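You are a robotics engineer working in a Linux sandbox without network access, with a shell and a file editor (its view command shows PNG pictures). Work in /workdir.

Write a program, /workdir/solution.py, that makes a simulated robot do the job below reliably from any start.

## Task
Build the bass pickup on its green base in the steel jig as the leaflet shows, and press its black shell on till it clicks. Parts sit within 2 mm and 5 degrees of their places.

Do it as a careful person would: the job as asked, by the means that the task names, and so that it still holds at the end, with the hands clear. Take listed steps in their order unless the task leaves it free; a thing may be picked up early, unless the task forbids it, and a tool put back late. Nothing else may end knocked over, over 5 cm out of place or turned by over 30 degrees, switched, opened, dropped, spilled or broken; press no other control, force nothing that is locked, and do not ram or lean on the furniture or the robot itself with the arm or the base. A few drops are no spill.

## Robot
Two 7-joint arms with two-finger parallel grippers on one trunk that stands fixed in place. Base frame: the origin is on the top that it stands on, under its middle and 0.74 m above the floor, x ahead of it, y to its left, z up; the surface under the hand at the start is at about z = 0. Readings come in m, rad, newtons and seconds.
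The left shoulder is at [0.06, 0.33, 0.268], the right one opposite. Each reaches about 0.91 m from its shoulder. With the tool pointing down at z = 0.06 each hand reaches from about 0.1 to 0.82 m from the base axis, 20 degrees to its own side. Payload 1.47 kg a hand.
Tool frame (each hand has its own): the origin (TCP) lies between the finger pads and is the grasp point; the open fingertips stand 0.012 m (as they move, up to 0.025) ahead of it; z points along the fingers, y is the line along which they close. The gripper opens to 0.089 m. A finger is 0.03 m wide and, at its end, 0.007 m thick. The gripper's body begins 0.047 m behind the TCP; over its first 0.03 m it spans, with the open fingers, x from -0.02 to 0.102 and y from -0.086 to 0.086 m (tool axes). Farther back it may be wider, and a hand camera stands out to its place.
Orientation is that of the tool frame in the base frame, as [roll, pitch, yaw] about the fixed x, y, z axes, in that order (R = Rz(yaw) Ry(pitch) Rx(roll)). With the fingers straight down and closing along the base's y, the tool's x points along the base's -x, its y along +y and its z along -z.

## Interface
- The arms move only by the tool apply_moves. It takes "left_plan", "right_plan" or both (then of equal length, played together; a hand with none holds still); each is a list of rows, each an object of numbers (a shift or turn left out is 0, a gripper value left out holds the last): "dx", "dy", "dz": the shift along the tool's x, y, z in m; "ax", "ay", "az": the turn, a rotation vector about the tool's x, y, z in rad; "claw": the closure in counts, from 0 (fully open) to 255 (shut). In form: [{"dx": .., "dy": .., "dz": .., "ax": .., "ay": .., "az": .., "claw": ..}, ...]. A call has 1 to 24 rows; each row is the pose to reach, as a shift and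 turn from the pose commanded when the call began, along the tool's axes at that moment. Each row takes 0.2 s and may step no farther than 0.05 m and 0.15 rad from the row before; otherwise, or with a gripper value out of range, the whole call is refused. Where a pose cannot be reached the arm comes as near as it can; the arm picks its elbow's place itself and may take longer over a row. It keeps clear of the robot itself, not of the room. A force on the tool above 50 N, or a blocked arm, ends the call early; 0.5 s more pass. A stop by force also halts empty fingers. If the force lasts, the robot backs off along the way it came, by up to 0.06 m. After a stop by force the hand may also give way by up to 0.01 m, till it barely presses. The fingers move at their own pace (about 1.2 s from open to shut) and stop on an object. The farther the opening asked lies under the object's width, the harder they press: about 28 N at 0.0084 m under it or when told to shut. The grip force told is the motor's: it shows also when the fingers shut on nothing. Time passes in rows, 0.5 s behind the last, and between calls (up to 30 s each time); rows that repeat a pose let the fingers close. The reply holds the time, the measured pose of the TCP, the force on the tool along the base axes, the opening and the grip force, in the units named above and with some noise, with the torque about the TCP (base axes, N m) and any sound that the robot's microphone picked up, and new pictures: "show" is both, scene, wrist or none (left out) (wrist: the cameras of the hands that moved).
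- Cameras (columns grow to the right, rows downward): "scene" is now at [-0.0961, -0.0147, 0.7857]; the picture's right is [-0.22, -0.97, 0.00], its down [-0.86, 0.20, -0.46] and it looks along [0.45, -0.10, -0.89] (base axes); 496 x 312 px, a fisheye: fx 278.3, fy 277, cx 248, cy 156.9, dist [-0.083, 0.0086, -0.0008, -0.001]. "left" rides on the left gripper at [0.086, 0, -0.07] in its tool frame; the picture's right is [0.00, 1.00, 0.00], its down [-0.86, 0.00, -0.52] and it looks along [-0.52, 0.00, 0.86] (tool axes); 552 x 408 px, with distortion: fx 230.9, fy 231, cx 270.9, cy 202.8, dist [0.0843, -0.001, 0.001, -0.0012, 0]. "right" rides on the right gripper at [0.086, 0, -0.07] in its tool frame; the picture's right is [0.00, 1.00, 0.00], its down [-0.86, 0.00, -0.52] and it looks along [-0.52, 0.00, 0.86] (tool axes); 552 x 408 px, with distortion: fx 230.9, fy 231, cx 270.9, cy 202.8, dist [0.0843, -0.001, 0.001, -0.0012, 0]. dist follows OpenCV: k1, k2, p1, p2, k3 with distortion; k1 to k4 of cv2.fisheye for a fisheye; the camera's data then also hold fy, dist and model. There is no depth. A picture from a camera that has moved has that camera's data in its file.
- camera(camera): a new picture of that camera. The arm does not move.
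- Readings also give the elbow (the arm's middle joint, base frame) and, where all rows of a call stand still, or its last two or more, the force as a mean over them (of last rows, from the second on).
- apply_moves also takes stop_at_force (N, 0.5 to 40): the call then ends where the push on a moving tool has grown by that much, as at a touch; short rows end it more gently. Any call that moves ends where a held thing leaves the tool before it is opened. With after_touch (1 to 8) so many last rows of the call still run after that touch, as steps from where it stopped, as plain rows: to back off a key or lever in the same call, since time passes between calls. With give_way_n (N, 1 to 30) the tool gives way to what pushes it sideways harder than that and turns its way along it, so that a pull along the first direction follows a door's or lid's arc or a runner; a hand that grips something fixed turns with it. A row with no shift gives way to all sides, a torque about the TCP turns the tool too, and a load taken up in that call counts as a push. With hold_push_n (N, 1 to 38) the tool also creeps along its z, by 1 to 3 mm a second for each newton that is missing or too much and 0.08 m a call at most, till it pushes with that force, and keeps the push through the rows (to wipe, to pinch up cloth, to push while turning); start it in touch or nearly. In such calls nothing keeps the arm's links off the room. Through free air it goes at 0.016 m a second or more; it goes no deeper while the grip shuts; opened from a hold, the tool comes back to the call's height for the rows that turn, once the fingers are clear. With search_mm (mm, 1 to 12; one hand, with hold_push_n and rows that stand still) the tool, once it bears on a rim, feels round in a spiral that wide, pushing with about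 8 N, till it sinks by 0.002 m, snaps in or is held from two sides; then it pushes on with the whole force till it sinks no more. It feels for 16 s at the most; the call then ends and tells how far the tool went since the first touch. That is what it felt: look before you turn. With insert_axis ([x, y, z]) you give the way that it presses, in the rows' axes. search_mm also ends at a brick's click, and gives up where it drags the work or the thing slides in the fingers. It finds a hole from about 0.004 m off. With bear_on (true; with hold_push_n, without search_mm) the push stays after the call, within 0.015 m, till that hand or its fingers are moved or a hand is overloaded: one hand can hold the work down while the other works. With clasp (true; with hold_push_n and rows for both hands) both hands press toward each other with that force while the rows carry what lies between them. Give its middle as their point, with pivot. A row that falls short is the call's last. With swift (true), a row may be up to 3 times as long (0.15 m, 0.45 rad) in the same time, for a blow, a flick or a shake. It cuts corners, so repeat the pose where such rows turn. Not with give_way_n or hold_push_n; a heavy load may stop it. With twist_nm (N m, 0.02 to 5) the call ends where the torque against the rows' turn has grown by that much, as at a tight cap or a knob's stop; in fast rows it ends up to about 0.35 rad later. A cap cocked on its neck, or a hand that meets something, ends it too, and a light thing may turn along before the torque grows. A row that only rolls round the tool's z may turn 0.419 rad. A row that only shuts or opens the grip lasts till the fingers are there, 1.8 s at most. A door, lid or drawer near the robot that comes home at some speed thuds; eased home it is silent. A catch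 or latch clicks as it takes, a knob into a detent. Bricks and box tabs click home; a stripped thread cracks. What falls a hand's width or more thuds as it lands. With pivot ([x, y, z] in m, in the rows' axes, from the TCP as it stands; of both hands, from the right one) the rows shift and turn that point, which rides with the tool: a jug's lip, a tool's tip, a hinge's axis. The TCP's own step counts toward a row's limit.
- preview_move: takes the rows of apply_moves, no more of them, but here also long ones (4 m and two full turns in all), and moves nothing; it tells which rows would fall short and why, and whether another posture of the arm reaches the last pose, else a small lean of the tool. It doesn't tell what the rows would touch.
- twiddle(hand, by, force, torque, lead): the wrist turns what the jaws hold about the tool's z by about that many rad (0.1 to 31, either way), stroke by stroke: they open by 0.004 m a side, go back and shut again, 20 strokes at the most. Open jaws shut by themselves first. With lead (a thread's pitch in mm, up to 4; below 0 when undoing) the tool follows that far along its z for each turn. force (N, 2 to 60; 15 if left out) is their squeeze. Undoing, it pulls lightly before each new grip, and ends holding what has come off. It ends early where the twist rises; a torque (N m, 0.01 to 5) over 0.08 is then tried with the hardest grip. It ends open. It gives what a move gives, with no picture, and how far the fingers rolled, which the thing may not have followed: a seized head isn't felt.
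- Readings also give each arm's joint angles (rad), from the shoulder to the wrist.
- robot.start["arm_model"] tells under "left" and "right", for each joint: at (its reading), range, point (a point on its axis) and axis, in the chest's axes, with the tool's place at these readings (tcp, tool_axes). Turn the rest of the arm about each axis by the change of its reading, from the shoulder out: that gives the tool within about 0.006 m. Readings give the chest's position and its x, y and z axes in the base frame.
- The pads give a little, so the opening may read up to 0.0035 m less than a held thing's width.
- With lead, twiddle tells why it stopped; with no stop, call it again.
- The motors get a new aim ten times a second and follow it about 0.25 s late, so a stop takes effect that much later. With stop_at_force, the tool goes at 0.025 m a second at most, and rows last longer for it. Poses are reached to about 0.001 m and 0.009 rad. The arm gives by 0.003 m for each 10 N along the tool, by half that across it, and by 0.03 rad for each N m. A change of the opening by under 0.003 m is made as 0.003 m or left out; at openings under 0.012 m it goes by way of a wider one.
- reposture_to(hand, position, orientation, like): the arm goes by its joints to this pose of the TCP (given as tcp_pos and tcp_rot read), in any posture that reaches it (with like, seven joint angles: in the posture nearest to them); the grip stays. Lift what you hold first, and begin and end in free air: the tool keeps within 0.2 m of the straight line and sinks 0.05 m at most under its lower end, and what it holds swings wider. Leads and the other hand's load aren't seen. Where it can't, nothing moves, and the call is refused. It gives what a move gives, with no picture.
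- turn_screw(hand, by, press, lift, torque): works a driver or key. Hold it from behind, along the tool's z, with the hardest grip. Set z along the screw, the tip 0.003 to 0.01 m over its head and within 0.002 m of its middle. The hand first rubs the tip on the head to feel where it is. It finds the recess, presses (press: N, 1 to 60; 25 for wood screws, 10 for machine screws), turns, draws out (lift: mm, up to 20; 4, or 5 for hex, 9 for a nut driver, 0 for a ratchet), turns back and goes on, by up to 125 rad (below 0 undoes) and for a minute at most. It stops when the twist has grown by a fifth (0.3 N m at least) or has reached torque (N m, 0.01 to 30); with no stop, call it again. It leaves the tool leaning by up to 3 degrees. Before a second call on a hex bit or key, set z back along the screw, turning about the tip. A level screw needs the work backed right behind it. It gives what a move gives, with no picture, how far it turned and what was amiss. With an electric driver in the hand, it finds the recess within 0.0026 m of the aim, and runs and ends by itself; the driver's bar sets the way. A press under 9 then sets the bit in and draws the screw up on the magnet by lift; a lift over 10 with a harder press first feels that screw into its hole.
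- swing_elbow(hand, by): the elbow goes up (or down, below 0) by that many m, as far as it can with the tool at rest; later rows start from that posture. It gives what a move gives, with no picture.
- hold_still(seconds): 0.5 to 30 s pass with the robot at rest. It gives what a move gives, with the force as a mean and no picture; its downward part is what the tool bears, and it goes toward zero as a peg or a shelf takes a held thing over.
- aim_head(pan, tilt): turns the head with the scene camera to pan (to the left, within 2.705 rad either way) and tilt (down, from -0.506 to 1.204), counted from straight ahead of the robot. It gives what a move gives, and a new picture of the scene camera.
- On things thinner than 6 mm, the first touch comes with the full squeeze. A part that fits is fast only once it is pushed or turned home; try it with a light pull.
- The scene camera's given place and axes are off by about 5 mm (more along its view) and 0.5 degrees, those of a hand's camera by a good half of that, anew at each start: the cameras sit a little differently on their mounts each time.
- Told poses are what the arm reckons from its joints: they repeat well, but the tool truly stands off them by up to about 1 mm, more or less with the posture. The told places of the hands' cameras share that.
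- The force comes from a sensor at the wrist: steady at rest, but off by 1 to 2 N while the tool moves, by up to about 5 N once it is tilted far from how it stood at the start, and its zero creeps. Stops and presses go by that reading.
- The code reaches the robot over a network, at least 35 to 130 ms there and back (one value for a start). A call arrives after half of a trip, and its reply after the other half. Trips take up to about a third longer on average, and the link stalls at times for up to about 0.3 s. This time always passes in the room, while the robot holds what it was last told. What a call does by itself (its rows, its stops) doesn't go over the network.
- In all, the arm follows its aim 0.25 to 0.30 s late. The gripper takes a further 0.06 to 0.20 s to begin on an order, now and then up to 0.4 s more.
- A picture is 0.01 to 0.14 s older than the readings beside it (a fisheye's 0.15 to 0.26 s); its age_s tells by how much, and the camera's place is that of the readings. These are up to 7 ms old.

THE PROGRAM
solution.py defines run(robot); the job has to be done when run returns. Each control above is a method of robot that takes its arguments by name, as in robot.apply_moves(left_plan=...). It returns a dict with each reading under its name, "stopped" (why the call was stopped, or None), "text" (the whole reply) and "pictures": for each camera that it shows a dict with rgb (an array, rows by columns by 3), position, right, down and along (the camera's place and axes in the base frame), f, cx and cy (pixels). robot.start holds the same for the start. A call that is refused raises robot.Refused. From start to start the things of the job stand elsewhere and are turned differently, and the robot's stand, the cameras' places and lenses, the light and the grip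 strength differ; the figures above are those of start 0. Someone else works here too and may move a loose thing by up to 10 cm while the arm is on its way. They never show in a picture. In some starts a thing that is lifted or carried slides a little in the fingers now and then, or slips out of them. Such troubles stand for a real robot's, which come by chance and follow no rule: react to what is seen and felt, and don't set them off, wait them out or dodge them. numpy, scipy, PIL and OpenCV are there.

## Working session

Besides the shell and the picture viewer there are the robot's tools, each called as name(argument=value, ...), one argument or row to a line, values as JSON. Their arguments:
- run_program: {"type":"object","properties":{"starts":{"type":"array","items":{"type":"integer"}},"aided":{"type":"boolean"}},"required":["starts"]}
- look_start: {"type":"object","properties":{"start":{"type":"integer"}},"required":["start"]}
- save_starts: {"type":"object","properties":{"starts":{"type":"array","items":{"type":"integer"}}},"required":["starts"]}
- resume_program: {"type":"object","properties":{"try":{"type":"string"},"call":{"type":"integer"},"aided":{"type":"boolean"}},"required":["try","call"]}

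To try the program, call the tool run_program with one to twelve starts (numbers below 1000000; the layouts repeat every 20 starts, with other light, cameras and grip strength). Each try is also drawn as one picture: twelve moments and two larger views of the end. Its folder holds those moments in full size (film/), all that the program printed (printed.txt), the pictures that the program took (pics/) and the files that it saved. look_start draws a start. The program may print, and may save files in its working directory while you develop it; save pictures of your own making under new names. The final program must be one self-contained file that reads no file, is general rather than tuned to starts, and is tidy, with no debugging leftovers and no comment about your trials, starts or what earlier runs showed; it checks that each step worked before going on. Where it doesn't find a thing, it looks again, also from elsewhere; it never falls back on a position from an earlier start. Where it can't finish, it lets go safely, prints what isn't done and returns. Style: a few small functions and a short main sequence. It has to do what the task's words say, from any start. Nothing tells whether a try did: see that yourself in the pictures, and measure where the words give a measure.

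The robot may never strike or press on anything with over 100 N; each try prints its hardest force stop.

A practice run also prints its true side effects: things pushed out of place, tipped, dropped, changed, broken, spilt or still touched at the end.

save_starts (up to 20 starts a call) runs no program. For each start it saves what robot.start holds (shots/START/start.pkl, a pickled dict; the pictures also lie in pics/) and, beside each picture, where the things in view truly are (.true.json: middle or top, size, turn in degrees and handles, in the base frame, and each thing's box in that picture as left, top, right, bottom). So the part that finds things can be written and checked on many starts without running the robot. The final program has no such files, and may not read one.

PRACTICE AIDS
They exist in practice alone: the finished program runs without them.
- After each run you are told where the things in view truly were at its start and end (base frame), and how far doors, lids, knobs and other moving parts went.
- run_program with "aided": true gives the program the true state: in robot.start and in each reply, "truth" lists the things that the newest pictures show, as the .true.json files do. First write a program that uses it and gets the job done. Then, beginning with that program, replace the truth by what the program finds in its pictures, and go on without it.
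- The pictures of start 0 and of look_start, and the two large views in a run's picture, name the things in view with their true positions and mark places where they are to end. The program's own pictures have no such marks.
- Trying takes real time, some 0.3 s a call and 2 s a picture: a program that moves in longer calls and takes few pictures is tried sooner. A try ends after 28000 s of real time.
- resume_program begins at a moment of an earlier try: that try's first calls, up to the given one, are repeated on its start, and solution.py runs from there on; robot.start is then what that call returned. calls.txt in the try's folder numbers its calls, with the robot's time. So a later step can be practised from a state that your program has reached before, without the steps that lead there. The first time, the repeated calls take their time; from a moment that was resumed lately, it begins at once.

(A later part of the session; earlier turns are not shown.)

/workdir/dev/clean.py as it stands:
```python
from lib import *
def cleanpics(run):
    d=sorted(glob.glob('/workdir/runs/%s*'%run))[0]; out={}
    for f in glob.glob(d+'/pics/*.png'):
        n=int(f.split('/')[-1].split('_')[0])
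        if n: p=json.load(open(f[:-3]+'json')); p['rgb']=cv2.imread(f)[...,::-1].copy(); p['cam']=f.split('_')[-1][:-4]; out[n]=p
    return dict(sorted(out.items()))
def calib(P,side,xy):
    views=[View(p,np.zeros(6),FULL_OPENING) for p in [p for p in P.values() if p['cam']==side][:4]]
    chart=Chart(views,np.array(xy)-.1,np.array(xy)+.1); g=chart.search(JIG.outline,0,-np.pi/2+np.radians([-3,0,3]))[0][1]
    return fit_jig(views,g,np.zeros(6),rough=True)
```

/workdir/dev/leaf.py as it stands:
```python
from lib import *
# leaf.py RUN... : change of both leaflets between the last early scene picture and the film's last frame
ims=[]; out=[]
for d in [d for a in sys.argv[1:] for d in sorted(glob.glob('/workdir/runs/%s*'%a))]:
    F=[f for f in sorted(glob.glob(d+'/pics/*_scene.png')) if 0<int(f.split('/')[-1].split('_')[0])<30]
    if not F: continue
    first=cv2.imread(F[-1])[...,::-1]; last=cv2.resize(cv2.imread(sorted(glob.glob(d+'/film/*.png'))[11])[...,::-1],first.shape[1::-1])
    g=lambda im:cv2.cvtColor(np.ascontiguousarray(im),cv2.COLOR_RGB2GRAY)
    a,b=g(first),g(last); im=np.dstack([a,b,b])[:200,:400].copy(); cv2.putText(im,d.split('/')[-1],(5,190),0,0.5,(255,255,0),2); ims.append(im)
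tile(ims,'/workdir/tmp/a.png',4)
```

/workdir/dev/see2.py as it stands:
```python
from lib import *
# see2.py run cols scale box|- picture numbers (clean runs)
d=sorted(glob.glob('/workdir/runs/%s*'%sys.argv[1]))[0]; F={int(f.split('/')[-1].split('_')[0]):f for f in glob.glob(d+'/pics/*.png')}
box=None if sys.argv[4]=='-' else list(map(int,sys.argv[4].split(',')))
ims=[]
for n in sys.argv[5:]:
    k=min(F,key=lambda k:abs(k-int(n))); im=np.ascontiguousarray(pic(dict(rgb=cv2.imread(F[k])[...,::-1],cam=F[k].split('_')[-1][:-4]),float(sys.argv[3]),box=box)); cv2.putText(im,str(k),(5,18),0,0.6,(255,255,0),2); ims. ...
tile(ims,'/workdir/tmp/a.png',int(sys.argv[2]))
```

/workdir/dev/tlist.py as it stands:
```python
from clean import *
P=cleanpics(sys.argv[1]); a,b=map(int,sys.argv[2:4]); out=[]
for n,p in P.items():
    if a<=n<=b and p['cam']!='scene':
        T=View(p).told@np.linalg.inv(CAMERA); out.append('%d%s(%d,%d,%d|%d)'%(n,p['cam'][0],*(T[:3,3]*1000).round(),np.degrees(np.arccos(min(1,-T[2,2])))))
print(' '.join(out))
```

View /workdir/tmp/a.png

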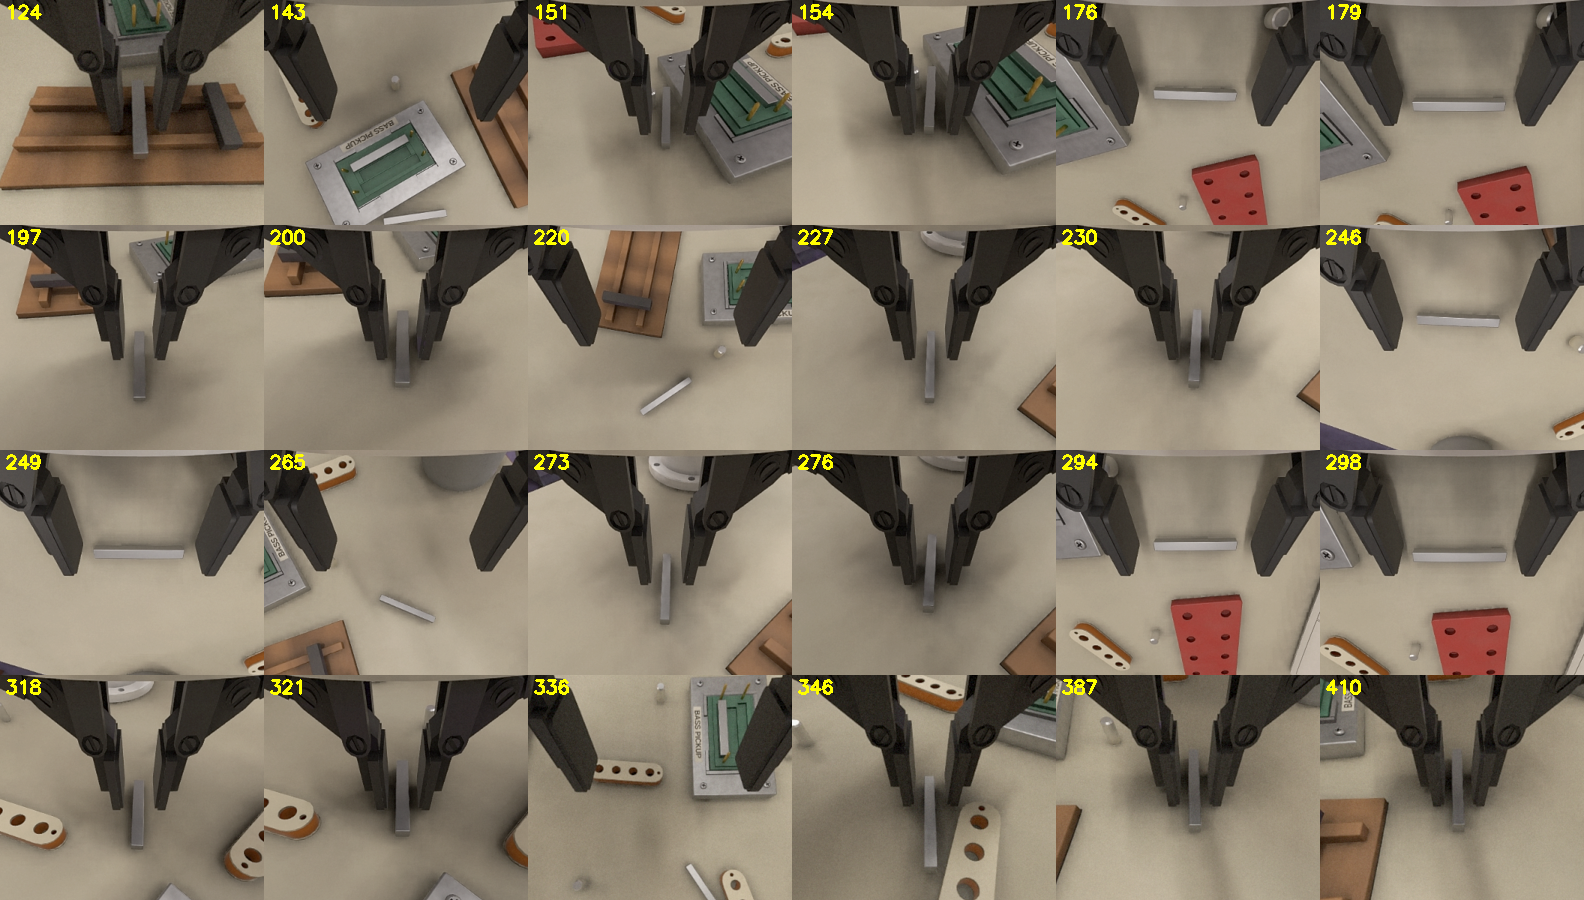

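run_program(
  starts=[135,136,137,138,139,140,141,142,143,144,145,146],
  aided=false,
)

```text
start 135: the program ran to its end; ended at 984 s after 626 calls; force stops 0; side effects: none; picture: runs/042_start135/film.png
truly, at the start (base frame, m): ferrite bar middle [0.231, 0.186, 0.018], turned -95.0 degrees; keeper bar middle [0.285, 0.181, 0.018], turned -95.0 degrees; keeper bar middle [0.34, 0.175, 0.018], turned -95.0 degrees; pickup coil middle [0.211, -0.182, 0.006], turned 87.0 degrees; pickup coil middle [0.394, -0.361, 0.006], turned 163.0 degrees; pole piece middle [0.37, 0.019, 0.008], turned -133.0 degrees; pole piece middle [0.324, -0.099, 0.008], turned -56.0 degrees; pole piece middle [0.422, 0.06, 0.008], turned 180.0 degrees; pole piece middle [0.321, -0.318, 0.008], turned -167.0 degrees; pole piece middle [0.379, -0.069, 0.008], turned 115.0 degrees; pole piece middle [0.274, -0.28, 0.008], turned 176.0 degrees; pole piece middle [0.333, -0.019, 0.008], turned -47.0 degrees; pole piece middle [0.41, -0.07, 0.008], turned 26.0 degrees; pickup shell middle [0.116, -0.009, 0.011], turned -96.0 degrees; leaflet middle [0.561, 0.026, 0.133], turned -96.0 degrees; ribbed board middle [0.285, 0.181, 0.007], turned -95.0 degrees
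truly, at the end (base frame, m): pickup coil middle [0.254, -0.009, 0.028], turned 90.0 degrees; pickup coil middle [0.229, -0.009, 0.028], turned -90.0 degrees; pole piece middle [0.23, -0.018, 0.03], turned 45.0 degrees; pole piece middle [0.254, -0.018, 0.03], turned -90.0 degrees; pole piece middle [0.23, 0.001, 0.03], turned 81.0 degrees; pole piece middle [0.254, 0.001, 0.03], turned 45.0 degrees; pickup shell middle [0.242, -0.009, 0.026], turned -90.0 degrees; scrap tray middle [0.316, 0.41, 0.014], turned -90.0 degrees; pole stand middle [0.366, -0.21, 0.006], turned -90.0 degrees; leaflet middle [0.589, 0.61, 0.133], turned -90.0 degrees
the fingers missed the pole piece

start 136: the program ran to its end; ended at 1097 s after 665 calls; force stops 0; side effects: none; picture: runs/042_start136/film.png
truly, at the start (base frame, m): ferrite bar middle [0.213, 0.258, 0.018], turned -72.0 degrees; keeper bar middle [0.265, 0.275, 0.018], turned -72.0 degrees; keeper bar middle [0.317, 0.292, 0.018], turned -72.0 degrees; pickup coil middle [0.165, -0.049, 0.006], turned 124.0 degrees; pickup coil middle [0.275, -0.132, 0.006], turned -73.0 degrees; pole piece middle [0.231, -0.089, 0.008], turned -96.0 degrees; pole piece middle [0.224, 0.016, 0.008], turned -155.0 degrees; pole piece middle [0.476, -0.072, 0.008], turned 180.0 degrees; pole piece middle [0.398, 0.014, 0.008], turned 155.0 degrees; pole piece middle [0.306, 0.149, 0.008], turned 167.0 degrees; pole piece middle [0.268, 0.15, 0.008], turned 104.0 degrees; pole piece middle [0.23, -0.182, 0.008], turned -74.0 degrees; pickup shell middle [0.459, 0.0, 0.011], turned 76.0 degrees; pole stand middle [0.416, -0.16, 0.006], turned -90.0 degrees; pickup base middle [0.291, 0.04, 0.023],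 turned -90.0 degrees; ribbed board middle [0.265, 0.275, 0.007], turned -72.0 degrees
truly, at the end (base frame, m): keeper bar middle [0.304, 0.041, 0.018], turned -90.0 degrees; keeper bar middle [0.28, 0.041, 0.018], turned -90.0 degrees; pickup coil middle [0.303, 0.041, 0.028], turned -90.0 degrees; pickup coil middle [0.28, 0.041, 0.028], turned -90.0 degrees; pole piece middle [0.303, 0.05, 0.03], turned -70.0 degrees; pole piece middle [0.279, 0.069, 0.03], turned 45.0 degrees; pickup shell middle [0.291, 0.041, 0.026], turned -89.0 degrees; scrap tray middle [0.366, 0.46, 0.014], turned -90.0 degrees; pole stand middle [0.416, -0.16, 0.006], turned -90.0 degrees; rusty plate middle [0.366, 0.85, 0.019], turned 0.0 degrees; plate rest middle [0.366, 0.85, 0.009], turned -90.0 degrees; ribbed board middle [0.265, 0.275, 0.007], turned -72.0 degrees
the pole piece is no longer under the hand
the fingers missed the pole piece

start 137: the program ran to its end; ended at 974 s after 605 calls; force stops 0; side effects: none; picture: runs/042_start137/film.png
truly, at the start (base frame, m): ferrite bar middle [0.227, 0.26, 0.018], turned -106.0 degrees; keeper bar middle [0.28, 0.245, 0.018], turned -106.0 degrees; keeper bar middle [0.333, 0.23, 0.018], turned -106.0 degrees; pickup coil middle [0.516, -0.213, 0.006], turned 4.0 degrees; pickup coil middle [0.139, -0.206, 0.006], turned -163.0 degrees; pole piece middle [0.386, 0.127, 0.008], turned 168.0 degrees; pole piece middle [0.211, -0.043, 0.008], turned -144.0 degrees; pole piece middle [0.292, -0.09, 0.008], turned 18.0 degrees; pole piece middle [0.326, -0.189, 0.008], turned 13.0 degrees; pole piece middle [0.205, 0.066, 0.008], turned -123.0 degrees; pole piece middle [0.423, 0.077, 0.008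], turned 116.0 degrees; pole piece middle [0.192, -0.085, 0.008], turned -45.0 degrees; pickup shell middle [0.478, -0.297, 0.011], turned 159.0 degrees; leaflet middle [0.574, 0.036, 0.133], turned -90.0 degrees; pickup base middle [0.291, 0.04, 0.023], turned -90.0 degrees; ribbed board middle [0.28, 0.245, 0.007], turned -106.0 degrees
truly, at the end (base frame, m): pickup shell middle [0.291, 0.04, 0.026], turned 90.0 degrees; scrap tray middle [0.366, 0.46, 0.014], turned -90.0 degrees; pole stand middle [0.416, -0.16, 0.006], turned -90.0 degrees; rusty plate middle [0.366, 0.85, 0.019], turned 0.0 degrees; plate rest middle [0.366, 0.85, 0.009], turned -90.0 degrees
the right hand has no free way to [0.303 0.07  0.085]

start 138: the program ran to its end; ended at 927 s after 535 calls; force stops 0; side effects: none; picture: runs/042_start138/film.png
truly, at the start (base frame, m): ferrite bar middle [0.296, 0.235, 0.018], turned -121.0 degrees; keeper bar middle [0.343, 0.206, 0.018], turned -121.0 degrees; keeper bar middle [0.39, 0.178, 0.018], turned -121.0 degrees; pickup coil middle [0.367, -0.34, 0.006], turned 138.0 degrees; pickup coil middle [0.341, -0.202, 0.006], turned -106.0 degrees; pole piece middle [0.496, -0.209, 0.008], turned 0.0 degrees; pole piece middle [0.416, -0.057, 0.008], turned 140.0 degrees; pole piece middle [0.49, -0.182, 0.008], turned -88.0 degrees; pole piece middle [0.412, -0.086, 0.008], turned -20.0 degrees; pickup shell middle [0.421, 0.018, 0.011], turned 28.0 degrees; leaflet middle [0.618, 0.025, 0.133], turned -92.0 degrees; pole stand middle [0.416, -0.21, 0.006], turned -90.0 degrees; pickup base middle [0.291, -0.01, 0.023], turned -90.0 degrees; ribbed board middle [0.343, 0.206, 0.007], turned -121.0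 degrees
truly, at the end (base frame, m): pickup coil middle [0.279, -0.009, 0.028], turned 90.0 degrees; pickup coil middle [0.302, -0.01, 0.028], turned -90.0 degrees; pole piece middle [0.279, 0.019, 0.03], turned 104.0 degrees; pole piece middle [0.279, 0.0, 0.03], turned -151.0 degrees; pole piece middle [0.302, 0.0, 0.03], turned 141.0 degrees; pole piece middle [0.279, -0.038, 0.03], turned 160.0 degrees; pole piece middle [0.302, -0.038, 0.03], turned 48.0 degrees; pickup shell middle [0.291, -0.009, 0.026], turned -91.0 degrees; chrome plate middle [0.366, 0.61, 0.035], turned -90.0 degrees; rusty plate middle [0.366, 0.8, 0.019], turned 0.0 degrees; pole stand middle [0.416, -0.21, 0.006], turned -90.0 degrees; scrap tray middle [0.366, 0.41, 0.014], turned -90.0 degrees; plate rest middle [0.366, 0.8, 0.009], turned -90.0 degrees

start 139: the program ran to its end; ended at 973 s after 579 calls; force stops 1, the hardest at 50 N; side effects: none; picture: runs/042_start139/film.png
truly, at the start (base frame, m): ferrite bar middle [0.096, 0.157, 0.018], turned -86.0 degrees; keeper bar middle [0.151, 0.161, 0.018], turned -86.0 degrees; keeper bar middle [0.205, 0.164, 0.018], turned -86.0 degrees; pickup coil middle [0.205, -0.288, 0.006], turned -161.0 degrees; pickup coil middle [0.093, 0.048, 0.006], turned -61.0 degrees; pole piece middle [0.381, -0.145, 0.008], turned 33.0 degrees; pole piece middle [0.387, -0.335, 0.008], turned -126.0 degrees; pole piece middle [0.326, -0.109, 0.008], turned -37.0 degrees; pole piece middle [0.378, -0.039, 0.008], turned -1.0 degrees; pickup shell middle [0.33, 0.124, 0.011], turned 29.0 degrees; leaflet middle [0.53, -0.042, 0.133], turned -90.0 degrees; pole stand middle [0.316, -0.21, 0.006], turned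 -90.0 degrees; pickup base middle [0.191, -0.01, 0.023], turned -90.0 degrees; ribbed board middle [0.151, 0.161, 0.007], turned -86.0 degrees
truly, at the end (base frame, m): ferrite bar middle [0.191, -0.009, 0.018], turned -90.0 degrees; keeper bar middle [0.202, -0.009, 0.018], turned 90.0 degrees; keeper bar middle [0.179, -0.009, 0.018], turned 90.0 degrees; pickup coil middle [0.179, -0.009, 0.028], turned -90.0 degrees; pole piece middle [0.202, -0.038, 0.03], turned -45.0 degrees; pole piece middle [0.203, -0.019, 0.03], turned 15.0 degrees; pole piece middle [0.178, -0.038, 0.03], turned -76.0 degrees; pickup shell middle [0.191, -0.009, 0.026], turned -90.0 degrees; scrap tray middle [0.266, 0.41, 0.014], turned -90.0 degrees; leaflet middle [0.539, 0.61, 0.133], turned -90.0 degrees; pole stand middle [0.316, -0.21, 0.006], turned -90.0 degrees; leaflet middle [0.53, -0.042, 0.133], turned -90.0 degrees
the ferrite bar is not in the fingers
the pole piece is no longer under the hand

start 140: the program ran to its end; ended at 921 s after 558 calls; force stops 0; side effects: none; picture: runs/042_start140/film.png
truly, at the start (base frame, m): ferrite bar middle [0.239, 0.249, 0.018], turned -79.0 degrees; keeper bar middle [0.293, 0.259, 0.018], turned -79.0 degrees; keeper bar middle [0.347, 0.269, 0.018], turned -79.0 degrees; pickup coil middle [0.263, -0.086, 0.006], turned 97.0 degrees; pickup coil middle [0.223, -0.245, 0.006], turned 47.0 degrees; pole piece middle [0.361, -0.079, 0.008], turned -6.0 degrees; pole piece middle [0.358, -0.017, 0.008], turned 5.0 degrees; pole piece middle [0.305, 0.14, 0.008], turned 63.0 degrees; pole piece middle [0.387, -0.017, 0.008], turned 164.0 degrees; pole piece middle [0.343, -0.327, 0.008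], turned 2.0 degrees; pickup shell middle [0.374, 0.057, 0.011], turned 108.0 degrees; ribbed board middle [0.293, 0.259, 0.007], turned -79.0 degrees; pickup base middle [0.241, 0.04, 0.023], turned -90.0 degrees; pole stand middle [0.366, -0.16, 0.006], turned -90.0 degrees; leaflet middle [0.571, -0.02, 0.133], turned -93.0 degrees; scrap tray middle [0.316, 0.46, 0.014], turned -90.0 degrees
truly, at the end (base frame, m): ferrite bar middle [0.241, 0.04, 0.018], turned 91.0 degrees; keeper bar middle [0.229, 0.04, 0.018], turned 90.0 degrees; pickup coil middle [0.253, 0.04, 0.028], turned 90.0 degrees; pole piece middle [0.229, 0.068, 0.03], turned -74.0 degrees; pole piece middle [0.253, 0.068, 0.03], turned 95.0 degrees; pole piece middle [0.23, 0.03, 0.03], turned 97.0 degrees; pickup shell middle [0.241, 0.04, 0.026], turned -90.0 degrees; scrap tray middle [0.316, 0.46, 0.014], turned -90.0 degrees; rusty plate middle [0.316, 0.85, 0.019], turned 0.0 degrees; pole stand middle [0.366, -0.16, 0.006], turned -90.0 degrees; leaflet middle [0.59, 0.66, 0.133], turned -90.0 degrees

start 141: the program ran to its end; ended at 1142 s after 617 calls; force stops 0; side effects: none; picture: runs/042_start141/film.png
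truly, at the start (base frame, m): ferrite bar middle [0.303, 0.235, 0.018], turned -81.0 degrees; keeper bar middle [0.358, 0.244, 0.018], turned -81.0 degrees; keeper bar middle [0.412, 0.253, 0.018], turned -81.0 degrees; pickup coil middle [0.229, -0.044, 0.006], turned 31.0 degrees; pickup coil middle [0.396, 0.043, 0.006], turned -161.0 degrees; pole piece middle [0.485, 0.234, 0.008], turned -81.0 degrees; pole piece middle [0.346, -0.244, 0.008], turned 178.0 degrees; pole piece middle [0.498, -0.161, 0.008], turned 75.0 degrees; pole piece middle [0.377, 0.163, 0.008], turned 97.0 degrees; pole piece middle [0.481, 0.044, 0.008], turned 130.0 degrees; pole piece middle [0.342, -0.019, 0.008], turned 160.0 degrees; pole piece middle [0.398, 0.108, 0.008], turned 168.0 degrees; pickup shell middle [0.106, 0.156, 0.011], turned 102.0 degrees; leaflet middle [0.624, 0.127, 0.133], turned -90.0 degrees; pole stand middle [0.416, -0.11, 0.006], turned -90.0 degrees; ribbed board middle [0.358, 0.244, 0.007], turned -81.0 degrees
truly, at the end (base frame, m): pickup coil middle [0.279, 0.09, 0.028], turned 90.0 degrees; pickup coil middle [0.303, 0.09, 0.028], turned -90.0 degrees; pole piece middle [0.28, 0.061, 0.03], turned 13.0 degrees; pole piece middle [0.303, 0.118, 0.03], turned -3.0 degrees; pole piece middle [0.28, 0.08, 0.03], turned -33.0 degrees; pole piece middle [0.303, 0.061, 0.03], turned -134.0 degrees; pole piece middle [0.303, 0.08, 0.03], turned -104.0 degrees; pole piece middle [0.303, 0.099, 0.03], turned -173.0 degrees; pickup shell middle [0.291, 0.09, 0.026], turned 90.0 degrees; scrap tray middle [0.366, 0.51, 0.014], turned -90.0 degrees; pole stand middle [0.416, -0.11, 0.006], turned -90.0 degrees; rusty plate middle [0.366, 0.9, 0.019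], turned 0.0 degrees

start 142: the program ran to its end; ended at 1022 s after 597 calls; force stops 0; side effects: none; picture: runs/042_start142/film.png
truly, at the start (base frame, m): ferrite bar middle [0.301, 0.276, 0.018], turned -111.0 degrees; keeper bar middle [0.353, 0.256, 0.018], turned -111.0 degrees; keeper bar middle [0.404, 0.237, 0.018], turned -111.0 degrees; pickup coil middle [0.402, -0.282, 0.006], turned 146.0 degrees; pickup coil middle [0.305, -0.161, 0.006], turned 83.0 degrees; pole piece middle [0.372, -0.005, 0.008], turned -86.0 degrees; pole piece middle [0.371, 0.089, 0.008], turned 116.0 degrees; pole piece middle [0.541, -0.275, 0.008], turned -100.0 degrees; pole piece middle [0.435, 0.034, 0.008], turned 102.0 degrees; pole piece middle [0.442, 0.084, 0.008], turned -28.0 degrees; pole piece middle [0.32, -0.083, 0.008], turned 132.0 degrees; pickup shell middle [0.164, 0.071, 0.011], turned 38.0 degrees; leaflet middle [0.605, 0.015, 0.133], turned -92.0 degrees; pole stand middle [0.416, -0.16, 0.006], turned -90.0 degrees; pickup base middle [0.291, 0.04, 0.023], turned -90.0 degrees; ribbed board middle [0.353, 0.256, 0.007], turned -111.0 degrees
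truly, at the end (base frame, m): pickup coil middle [0.303, 0.041, 0.028], turned 90.0 degrees; pickup coil middle [0.28, 0.04, 0.028], turned 90.0 degrees; pole piece middle [0.303, 0.069, 0.03], turned -44.0 degrees; pole piece middle [0.279, 0.031, 0.03], turned -84.0 degrees; pole piece middle [0.303, 0.05, 0.03], turned -45.0 degrees; pole piece middle [0.28, 0.012, 0.03], turned 137.0 degrees; pole piece middle [0.303, 0.012, 0.03], turned 13.0 degrees; pole piece middle [0.303, 0.031, 0.03], turned -133.0 degrees; pickup shell middle [0.292, 0.041, 0.026], turned 90.0 degrees; scrap tray middle [0.366, 0.46, 0.014], turned -90.0 degrees; pole stand middle [0.416, -0.16, 0.006], turned -90.0 degrees; rusty plate middle [0.366, 0.85, 0.019], turned 0.0 degrees
the keeper bar is not in the fingers
the keeper bar is not in the fingers

start 143: the program ran to its end; ended at 933 s after 561 calls; force stops 0; side effects: none; picture: runs/042_start143/film.png
truly, at the start (base frame, m): ferrite bar middle [0.195, 0.208, 0.018], turned -112.0 degrees; keeper bar middle [0.247, 0.187, 0.018], turned -112.0 degrees; keeper bar middle [0.298, 0.167, 0.018], turned -112.0 degrees; pickup coil middle [0.096, -0.152, 0.006], turned -82.0 degrees; pickup coil middle [0.342, 0.04, 0.006], turned -132.0 degrees; pole piece middle [0.269, -0.205, 0.008], turned 137.0 degrees; pole piece middle [0.34, -0.107, 0.008], turned 85.0 degrees; pole piece middle [0.334, -0.056, 0.008], turned -114.0 degrees; pole piece middle [0.252, -0.121, 0.008], turned -153.0 degrees; pole piece middle [0.527, -0.186, 0.008], turned -15.0 degrees; pole piece middle [0.434, -0.223, 0.008], turned -159.0 degrees; pole piece middle [0.435, -0.356, 0.008], turned 177.0 degrees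; pole piece middle [0.531, -0.258, 0.008], turned -1.0 degrees; pickup shell middle [0.259, -0.294, 0.011], turned -108.0 degrees; leaflet middle [0.563, 0.056, 0.133], turned -95.0 degrees; pole stand middle [0.366, -0.21, 0.006], turned -90.0 degrees
truly, at the end (base frame, m): keeper bar middle [0.23, -0.01, 0.018], turned -90.0 degrees; keeper bar middle [0.254, -0.01, 0.018], turned 90.0 degrees; pickup coil middle [0.23, -0.01, 0.028], turned -90.0 degrees; pole piece middle [0.23, -0.001, 0.03], turned 170.0 degrees; pole piece middle [0.253, -0.001, 0.03], turned -18.0 degrees; pickup shell middle [0.241, -0.01, 0.026], turned -91.0 degrees; scrap tray middle [0.316, 0.41, 0.014], turned -90.0 degrees; pole stand middle [0.366, -0.21, 0.006], turned -90.0 degrees; leaflet middle [0.59, 0.61, 0.133], turned -90.0 degrees

start 144: the program ran to its end; ended at 987 s after 573 calls; force stops 0; side effects: none; picture: runs/042_start144/film.png
truly, at the start (base frame, m): ferrite bar middle [0.274, 0.149, 0.018], turned -108.0 degrees; keeper bar middle [0.327, 0.132, 0.018], turned -108.0 degrees; keeper bar middle [0.379, 0.115, 0.018], turned -108.0 degrees; pickup coil middle [0.234, -0.168, 0.006], turned -4.0 degrees; pickup coil middle [0.132, 0.004, 0.006], turned -76.0 degrees; pole piece middle [0.466, -0.355, 0.008], turned 15.0 degrees; pole piece middle [0.459, -0.452, 0.008], turned -163.0 degrees; pole piece middle [0.336, -0.159, 0.008], turned 41.0 degrees; pole piece middle [0.419, 0.027, 0.008], turned 178.0 degrees; pole piece middle [0.317, -0.214, 0.008], turned -159.0 degrees; pickup shell middle [0.385, -0.061, 0.011], turned -91.0 degrees; leaflet middle [0.623, -0.069, 0.133], turned -89.0 degrees; pole stand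 middle [0.416, -0.26, 0.006], turned -90.0 degrees; pickup base middle [0.291, -0.06, 0.023], turned -90.0 degrees; ribbed board middle [0.327, 0.132, 0.007], turned -108.0 degrees
truly, at the end (base frame, m): ferrite bar middle [0.291, -0.059, 0.018], turned -90.0 degrees; keeper bar middle [0.278, -0.06, 0.018], turned -90.0 degrees; keeper bar middle [0.302, -0.059, 0.018], turned -90.0 degrees; pickup coil middle [0.278, -0.06, 0.028], turned 90.0 degrees; pickup coil middle [0.302, -0.06, 0.028], turned 90.0 degrees; pole piece middle [0.278, -0.031, 0.03], turned 15.0 degrees; pole piece middle [0.278, -0.088, 0.03], turned 165.0 degrees; pole piece middle [0.279, -0.05, 0.03], turned 76.0 degrees; pole piece middle [0.303, -0.031, 0.03], turned 106.0 degrees; pickup shell middle [0.291, -0.06, 0.026], turned 90.0 degrees; dome knob middle [0.366, 0.508, 0.053], turned -90.0 degrees; chrome plate middle [0.366, 0.56, 0.035], turned -90.0 degrees; knurled nut middle [0.366, 0.508, 0.039], turned -90.0 degrees; rusty plate middle [0.366, 0.75, 0.019], turned 0.0 degrees; pole stand middle [0.416, -0.26, 0.006], turned -90.0 degrees; plate rest middle [0.366, 0.75, 0.009], turned -90.0 degrees

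start 145: the program ran to its end; ended at 1196 s after 746 calls; force stops 0; side effects: none; picture: runs/042_start145/film.png
truly, at the start (base frame, m): ferrite bar middle [0.176, 0.283, 0.018], turned -119.0 degrees; keeper bar middle [0.224, 0.256, 0.018], turned -119.0 degrees; keeper bar middle [0.272, 0.229, 0.018], turned -119.0 degrees; pickup coil middle [0.102, -0.046, 0.006], turned 59.0 degrees; pickup coil middle [0.249, -0.177, 0.006], turned 15.0 degrees; pole piece middle [0.253, -0.1, 0.008], turned -173.0 degrees; pole piece middle [0.338, -0.019, 0.008], turned -127.0 degrees; pole piece middle [0.346, -0.266, 0.008], turned 49.0 degrees; pole piece middle [0.244, -0.067, 0.008], turned 84.0 degrees; pickup shell middle [0.385, 0.076, 0.011], turned 136.0 degrees; scrap tray middle [0.316, 0.46, 0.014], turned -90.0 degrees; leaflet middle [0.567, 0.012, 0.133], turned -89.0 degrees; ribbed board middle [0.224, 0.256, 0.007], turned -119.0 degrees; pole stand middle [0.366, -0.16, 0.006], turned -90.0 degrees; dome knob middle [0.316, 0.608, 0.053], turned -90.0 degrees; knurled nut middle [0.316, 0.608, 0.039], turned -90.0 degrees
truly, at the end (base frame, m): pickup coil middle [0.229, 0.04, 0.028], turned -90.0 degrees; pickup coil middle [0.253, 0.041, 0.028], turned 90.0 degrees; pole piece middle [0.253, 0.031, 0.03], turned -44.0 degrees; pole piece middle [0.23, 0.012, 0.03], turned -89.0 degrees; pole piece middle [0.229, 0.05, 0.03], turned -46.0 degrees; pole piece middle [0.253, 0.05, 0.03], turned 173.0 degrees; pole piece middle [0.229, 0.069, 0.03], turned 88.0 degrees; pickup shell middle [0.241, 0.04, 0.026], turned 90.0 degrees; scrap tray middle [0.316, 0.46, 0.014], turned -90.0 degrees; rusty plate middle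 [0.316, 0.85, 0.019], turned 0.0 degrees; plate rest middle [0.316, 0.85, 0.009], turned -90.0 degrees; pole stand middle [0.366, -0.16, 0.006], turned -90.0 degrees; leaflet middle [0.59, 0.66, 0.133], turned -90.0 degrees
the keeper bar is not in the fingers
the ferrite bar is not in the fingers
the fingers missed the ferrite bar

start 146: the program ran to its end; ended at 914 s after 555 calls; force stops 0; side effects: none; picture: runs/042_start146/film.png
truly, at the start (base frame, m): ferrite bar middle [0.309, 0.161, 0.018], turned -78.0 degrees; keeper bar middle [0.363, 0.173, 0.018], turned -78.0 degrees; keeper bar middle [0.417, 0.184, 0.018], turned -78.0 degrees; pickup coil middle [0.279, -0.215, 0.006], turned 77.0 degrees; pickup coil middle [0.189, -0.084, 0.006], turned -122.0 degrees; pole piece middle [0.305, -0.316, 0.008], turned -75.0 degrees; pole piece middle [0.297, -0.135, 0.008], turned 176.0 degrees; pole piece middle [0.357, -0.117, 0.008], turned -50.0 degrees; pole piece middle [0.364, -0.027, 0.008], turned 24.0 degrees; pole piece middle [0.467, -0.331, 0.008], turned -110.0 degrees; pickup shell middle [0.421, -0.006, 0.011], turned 103.0 degrees; leaflet middle [0.599, -0.053, 0.133], turned -96.0 degrees; pickup base middle [0.291, -0.01, 0.023], turned -90.0 degrees; pole stand middle [0.416, -0.21, 0.006], turned -90.0 degrees; ribbed board middle [0.363, 0.173, 0.007], turned -78.0 degrees
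truly, at the end (base frame, m): ferrite bar middle [0.292, -0.01, 0.018], turned -90.0 degrees; keeper bar middle [0.304, -0.01, 0.018], turned 90.0 degrees; keeper bar middle [0.28, -0.01, 0.018], turned 90.0 degrees; pickup coil middle [0.279, -0.01, 0.028], turned -90.0 degrees; pole piece middle [0.279, 0.018, 0.03], turned 14.0 degrees; pole piece middle [0.279, -0.019, 0.03], turned 46.0 degrees; pole piece middle [0.303, 0.019, 0.03], turned 109.0 degrees; pickup shell middle [0.291, -0.01, 0.026], turned 90.0 degrees; pole stand middle [0.416, -0.21, 0.006], turned -90.0 degrees; scrap tray middle [0.366, 0.41, 0.014], turned -90.0 degrees; leaflet middle [0.599, -0.053, 0.133], turned -96.0 degrees
the pole piece is no longer under the hand
```

```bash
cd /workdir && cp solution.py tmp/solution_042.py && grep -v -E "^[0-9]+ [0-9.]+ s [a-z_]+$" runs/042_start139/calls.txt | head -30; cd dev; python tlist.py 042_start139 105 230; python leaf.py 042 && cp /workdir/tmp/a.png /workdir/tmp/b.png; python ends.py 042
```

```text
106r(190,28,80|0) 115r(152,124,80|0) 120r(150,167,67|14) 124r(150,168,44|14) 131r(202,-20,81|14) 134r(202,-19,50|14) 140r(190,-52,80|0) 142r(180,-12,79|0) 145r(190,28,80|0) 153r(97,112,80|0) 159r(96,136,64|0) 162r(97,135,42|0) 169r(190,-50,80|0) 172r(181,-12,80|0) 174r(190,29,80|0) 183r(190,-51,80|0) 185r(180,-11,80|0) 187r(190,29,80|0) 197r(190,-51,80|0) 199r(181,-11,80|0) 201r(191,28,79|0) 210r(76,78,80|0) 215r(78,75,53|0) 219r(77,73,30|0) 223r(179,19,81|0) 225r(179,20,67|0)
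```

View /workdir/tmp/a.png

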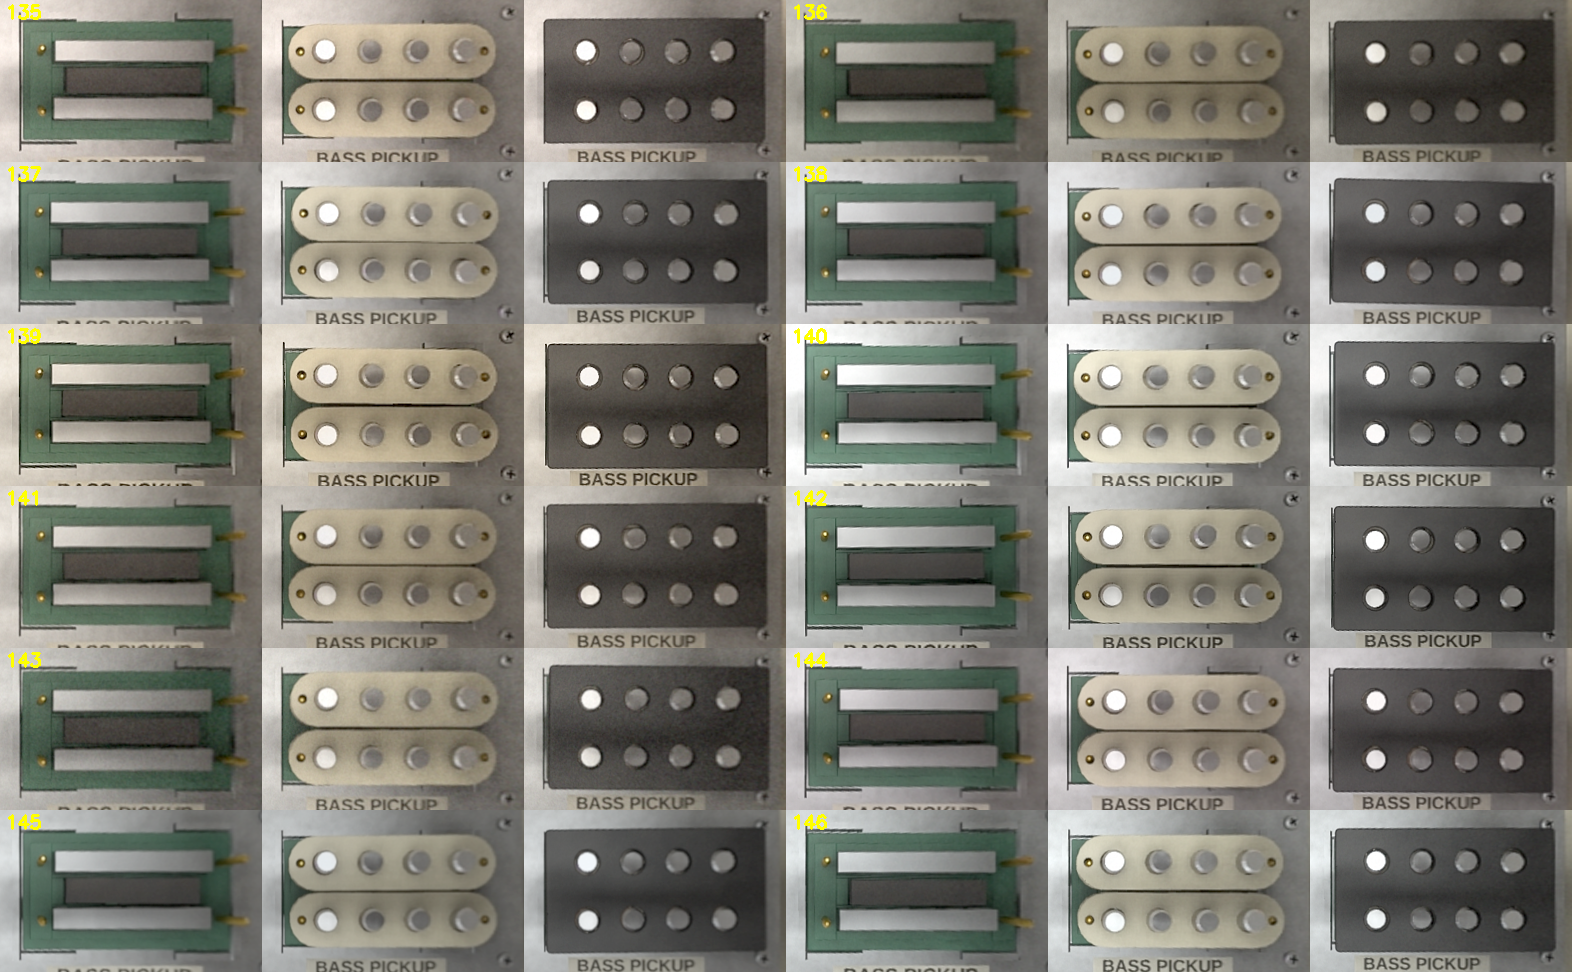

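View /workdir/tmp/b.png

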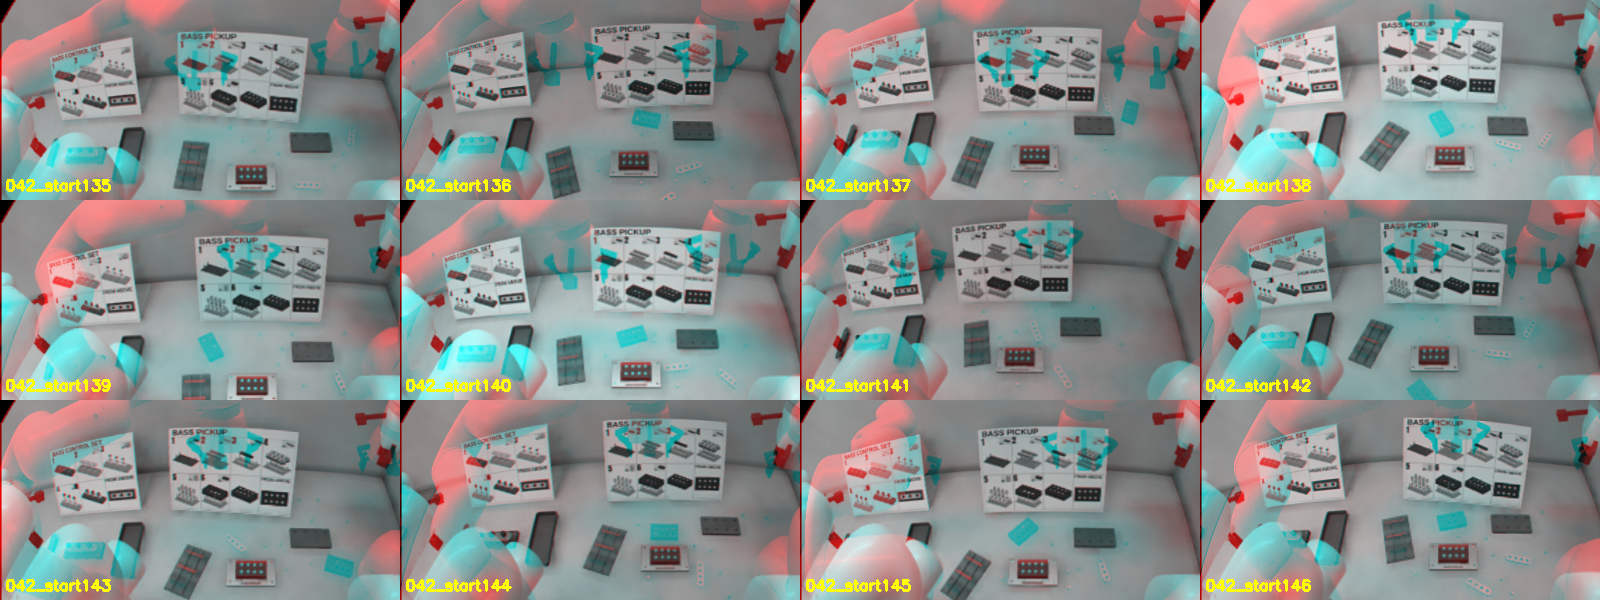

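```bash
cd /workdir && sed -n 162,204p runs/042_start139/calls.txt | awk '{printf "%s:%s:%s  ",$1,$2,substr($4,1,5)}'; echo; cat dev/log.py | head -60; cd dev; python see2.py 042_start139 3 2 150,60,400,280 169 172 174 183 185 187 197 199 201
```

```text
162:298.6:apply  163:299.9:apply  164:300.9:repos  165:302.9:apply  166:302.9:camer  167:305.6:repos  168:305.7:camer  169:308.3:repos  170:308.4:camer  171:312.9:repos  172:316.1:apply  173:320.1:apply  174:321.3:apply  175:324.5:repos  176:325.7:repos  177:327.7:apply  178:327.7:camer  179:331.2:apply  180:332.9:repos  181:333.0:previ  182:334.8:apply  183:334.8:camer  184:335.7:apply  185:337.3:apply  186:337.4:camer  187:338.8:apply  188:340.6:apply  189:342.3:repos  190:342.4:camer  191:343.6:apply  192:343.7:camer  193:346.7:apply  194:347.9:apply  195:349.1:apply  196:350.8:repos  197:352.6:apply  198:352.7:camer  199:355.4:repos  200:355.4:camer  201:358.0:repos  202:358.1:camer  203:362.6:repos  204:365.8:apply  


import pickle, sys, time
LOG = open("log.txt", "w"); TRUTH = {"now": [], "n": 0, "seen": set()}
NAMES = {"jig": "pickup base", "keeper bar": "keeper", "ferrite bar": "ferrite", "coil": "coil", "pole piece": "pole p", "shell": "shell"}
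def fmt(v):
    if isinstance(v, np.ndarray) and v.shape == (4, 4):
        e = np.degrees(Rotation.from_matrix(v[:3, :3]).as_euler("xyz"))
        return "<%.1f %.1f %.1f|%.1f %.1f %.1f>" % (*(v[:3, 3] * 1000), *e)
    if isinstance(v, np.ndarray): return "[" + " ".join("%.1f" % x for x in v.ravel()) + "]"
    if isinstance(v, (float, np.floating)): return "%.2f" % v
    if isinstance(v, (list, tuple)): return "(" + " ".join(fmt(x) for x in v) + ")"
    return str(v).replace("\n", " / ")
KINDS = {k.name: k for k in list(globals().values()) if isinstance(k, Kind)}
def save_state(bench, work):
    pack = lambda things: [(t.kind.name, t.pose, t.score) for t in things]
    pickle.dump(dict(hands=[(h.jig, h.mount, h.bias) for h in bench.hands], fixed=pack(bench.fixed), things=pack(bench.things), jig=bench.jig,
                     leaflet=bench.room.leaflets[0], done=[STEPS.index(s) for s in work.done], play=work.play), open("state_%d.pkl" % TRUTH["n"], "wb"))
def load_state(robot, path):
    S = pickle.load(open(path, "rb")); bench, work = Bench(robot), Work()
    for h, (jig, mount, bias) in zip(bench.hands, S["hands"]):
        h.jig, h.mount, h.bias = jig, mount, bias; h.read(robot.start); h.aim = h.pose
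    bench.lay_out(S["jig"], S["leaflet"])
    bench.fixed, bench.things = ([Thing(KINDS[k], p, s) for k, p, s in S[n]] for n in ("fixed", "things"))
    work.done, work.play = [STEPS[i] for i in S["done"]], S["play"]
    return bench, work
def note(*a, true=None, look=None, kind=None, state=None):
    if state: save_state(*state)
    s = " ".join(fmt(v) for v in a)
    if true is not None:
        T = [t for t in TRUTH["now"] if NAMES.get(true[0].name, "pole p") in t["name"]]
        if T:
            t = min(T, key=lambda t: np.linalg.norm(np.array(t["centre"][:2]) - true[1][:2, 3]))
            d = true[1][:3, :3].T @ (np.r_[t["centre"][:2], t["foot_top_z"][0]] - true[1][:3, 3]) * 1000
            s += " TRUE %s yaw %.0f tilt %s" % (fmt(d), (t["yaw"] - np.degrees(heading(true[1])) + 90) % 180 - 90, t.get("tilt"))
    if look is not None:
        seen = {}
        for c in ("left", "right", "scene"):
            look.robot.camera(camera=c)
            for t in TRUTH["now"]:
                if NAMES.get(kind.name, "pole p") in t["name"]: seen[tuple(t["centre"])] = t
        s += " " + str([(t["centre"], t["foot_top_z"][0], t["yaw"], t["tilt"]) for t in seen.values() if t["tilt"] > 1 or not kind.small or tuple(t["centre"]) not in TRUTH["seen"] and abs(t["centre"][2] - 0.03) > 0.0015])
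    print("%d %s" % (TRUTH["n"], s), file=LOG, flush=True)
_print = print
def print(*a, **k):
    _print(*a, **k)
    if "file" not in k: _print("%d !!" % TRUTH["n"], *a, file=LOG, flush=True)
_run = run
def run(robot):
    PICS = []
    def wrap(name):
        f = getattr(robot, name)
        def g(**k):
            try: r = f(**k)
            except robot.Refused as e:
                note("  REFUSED", name, str(e)[:120]); raise
            TRUTH["n"] += 1
            if r.get("pictures"):
                TRUTH["now"] = r.get("truth", [])
                if TRUTH["n"] < 60: TRUTH["seen"] |= {tuple(t["centre"]) for t in TRUTH["now"]}
```

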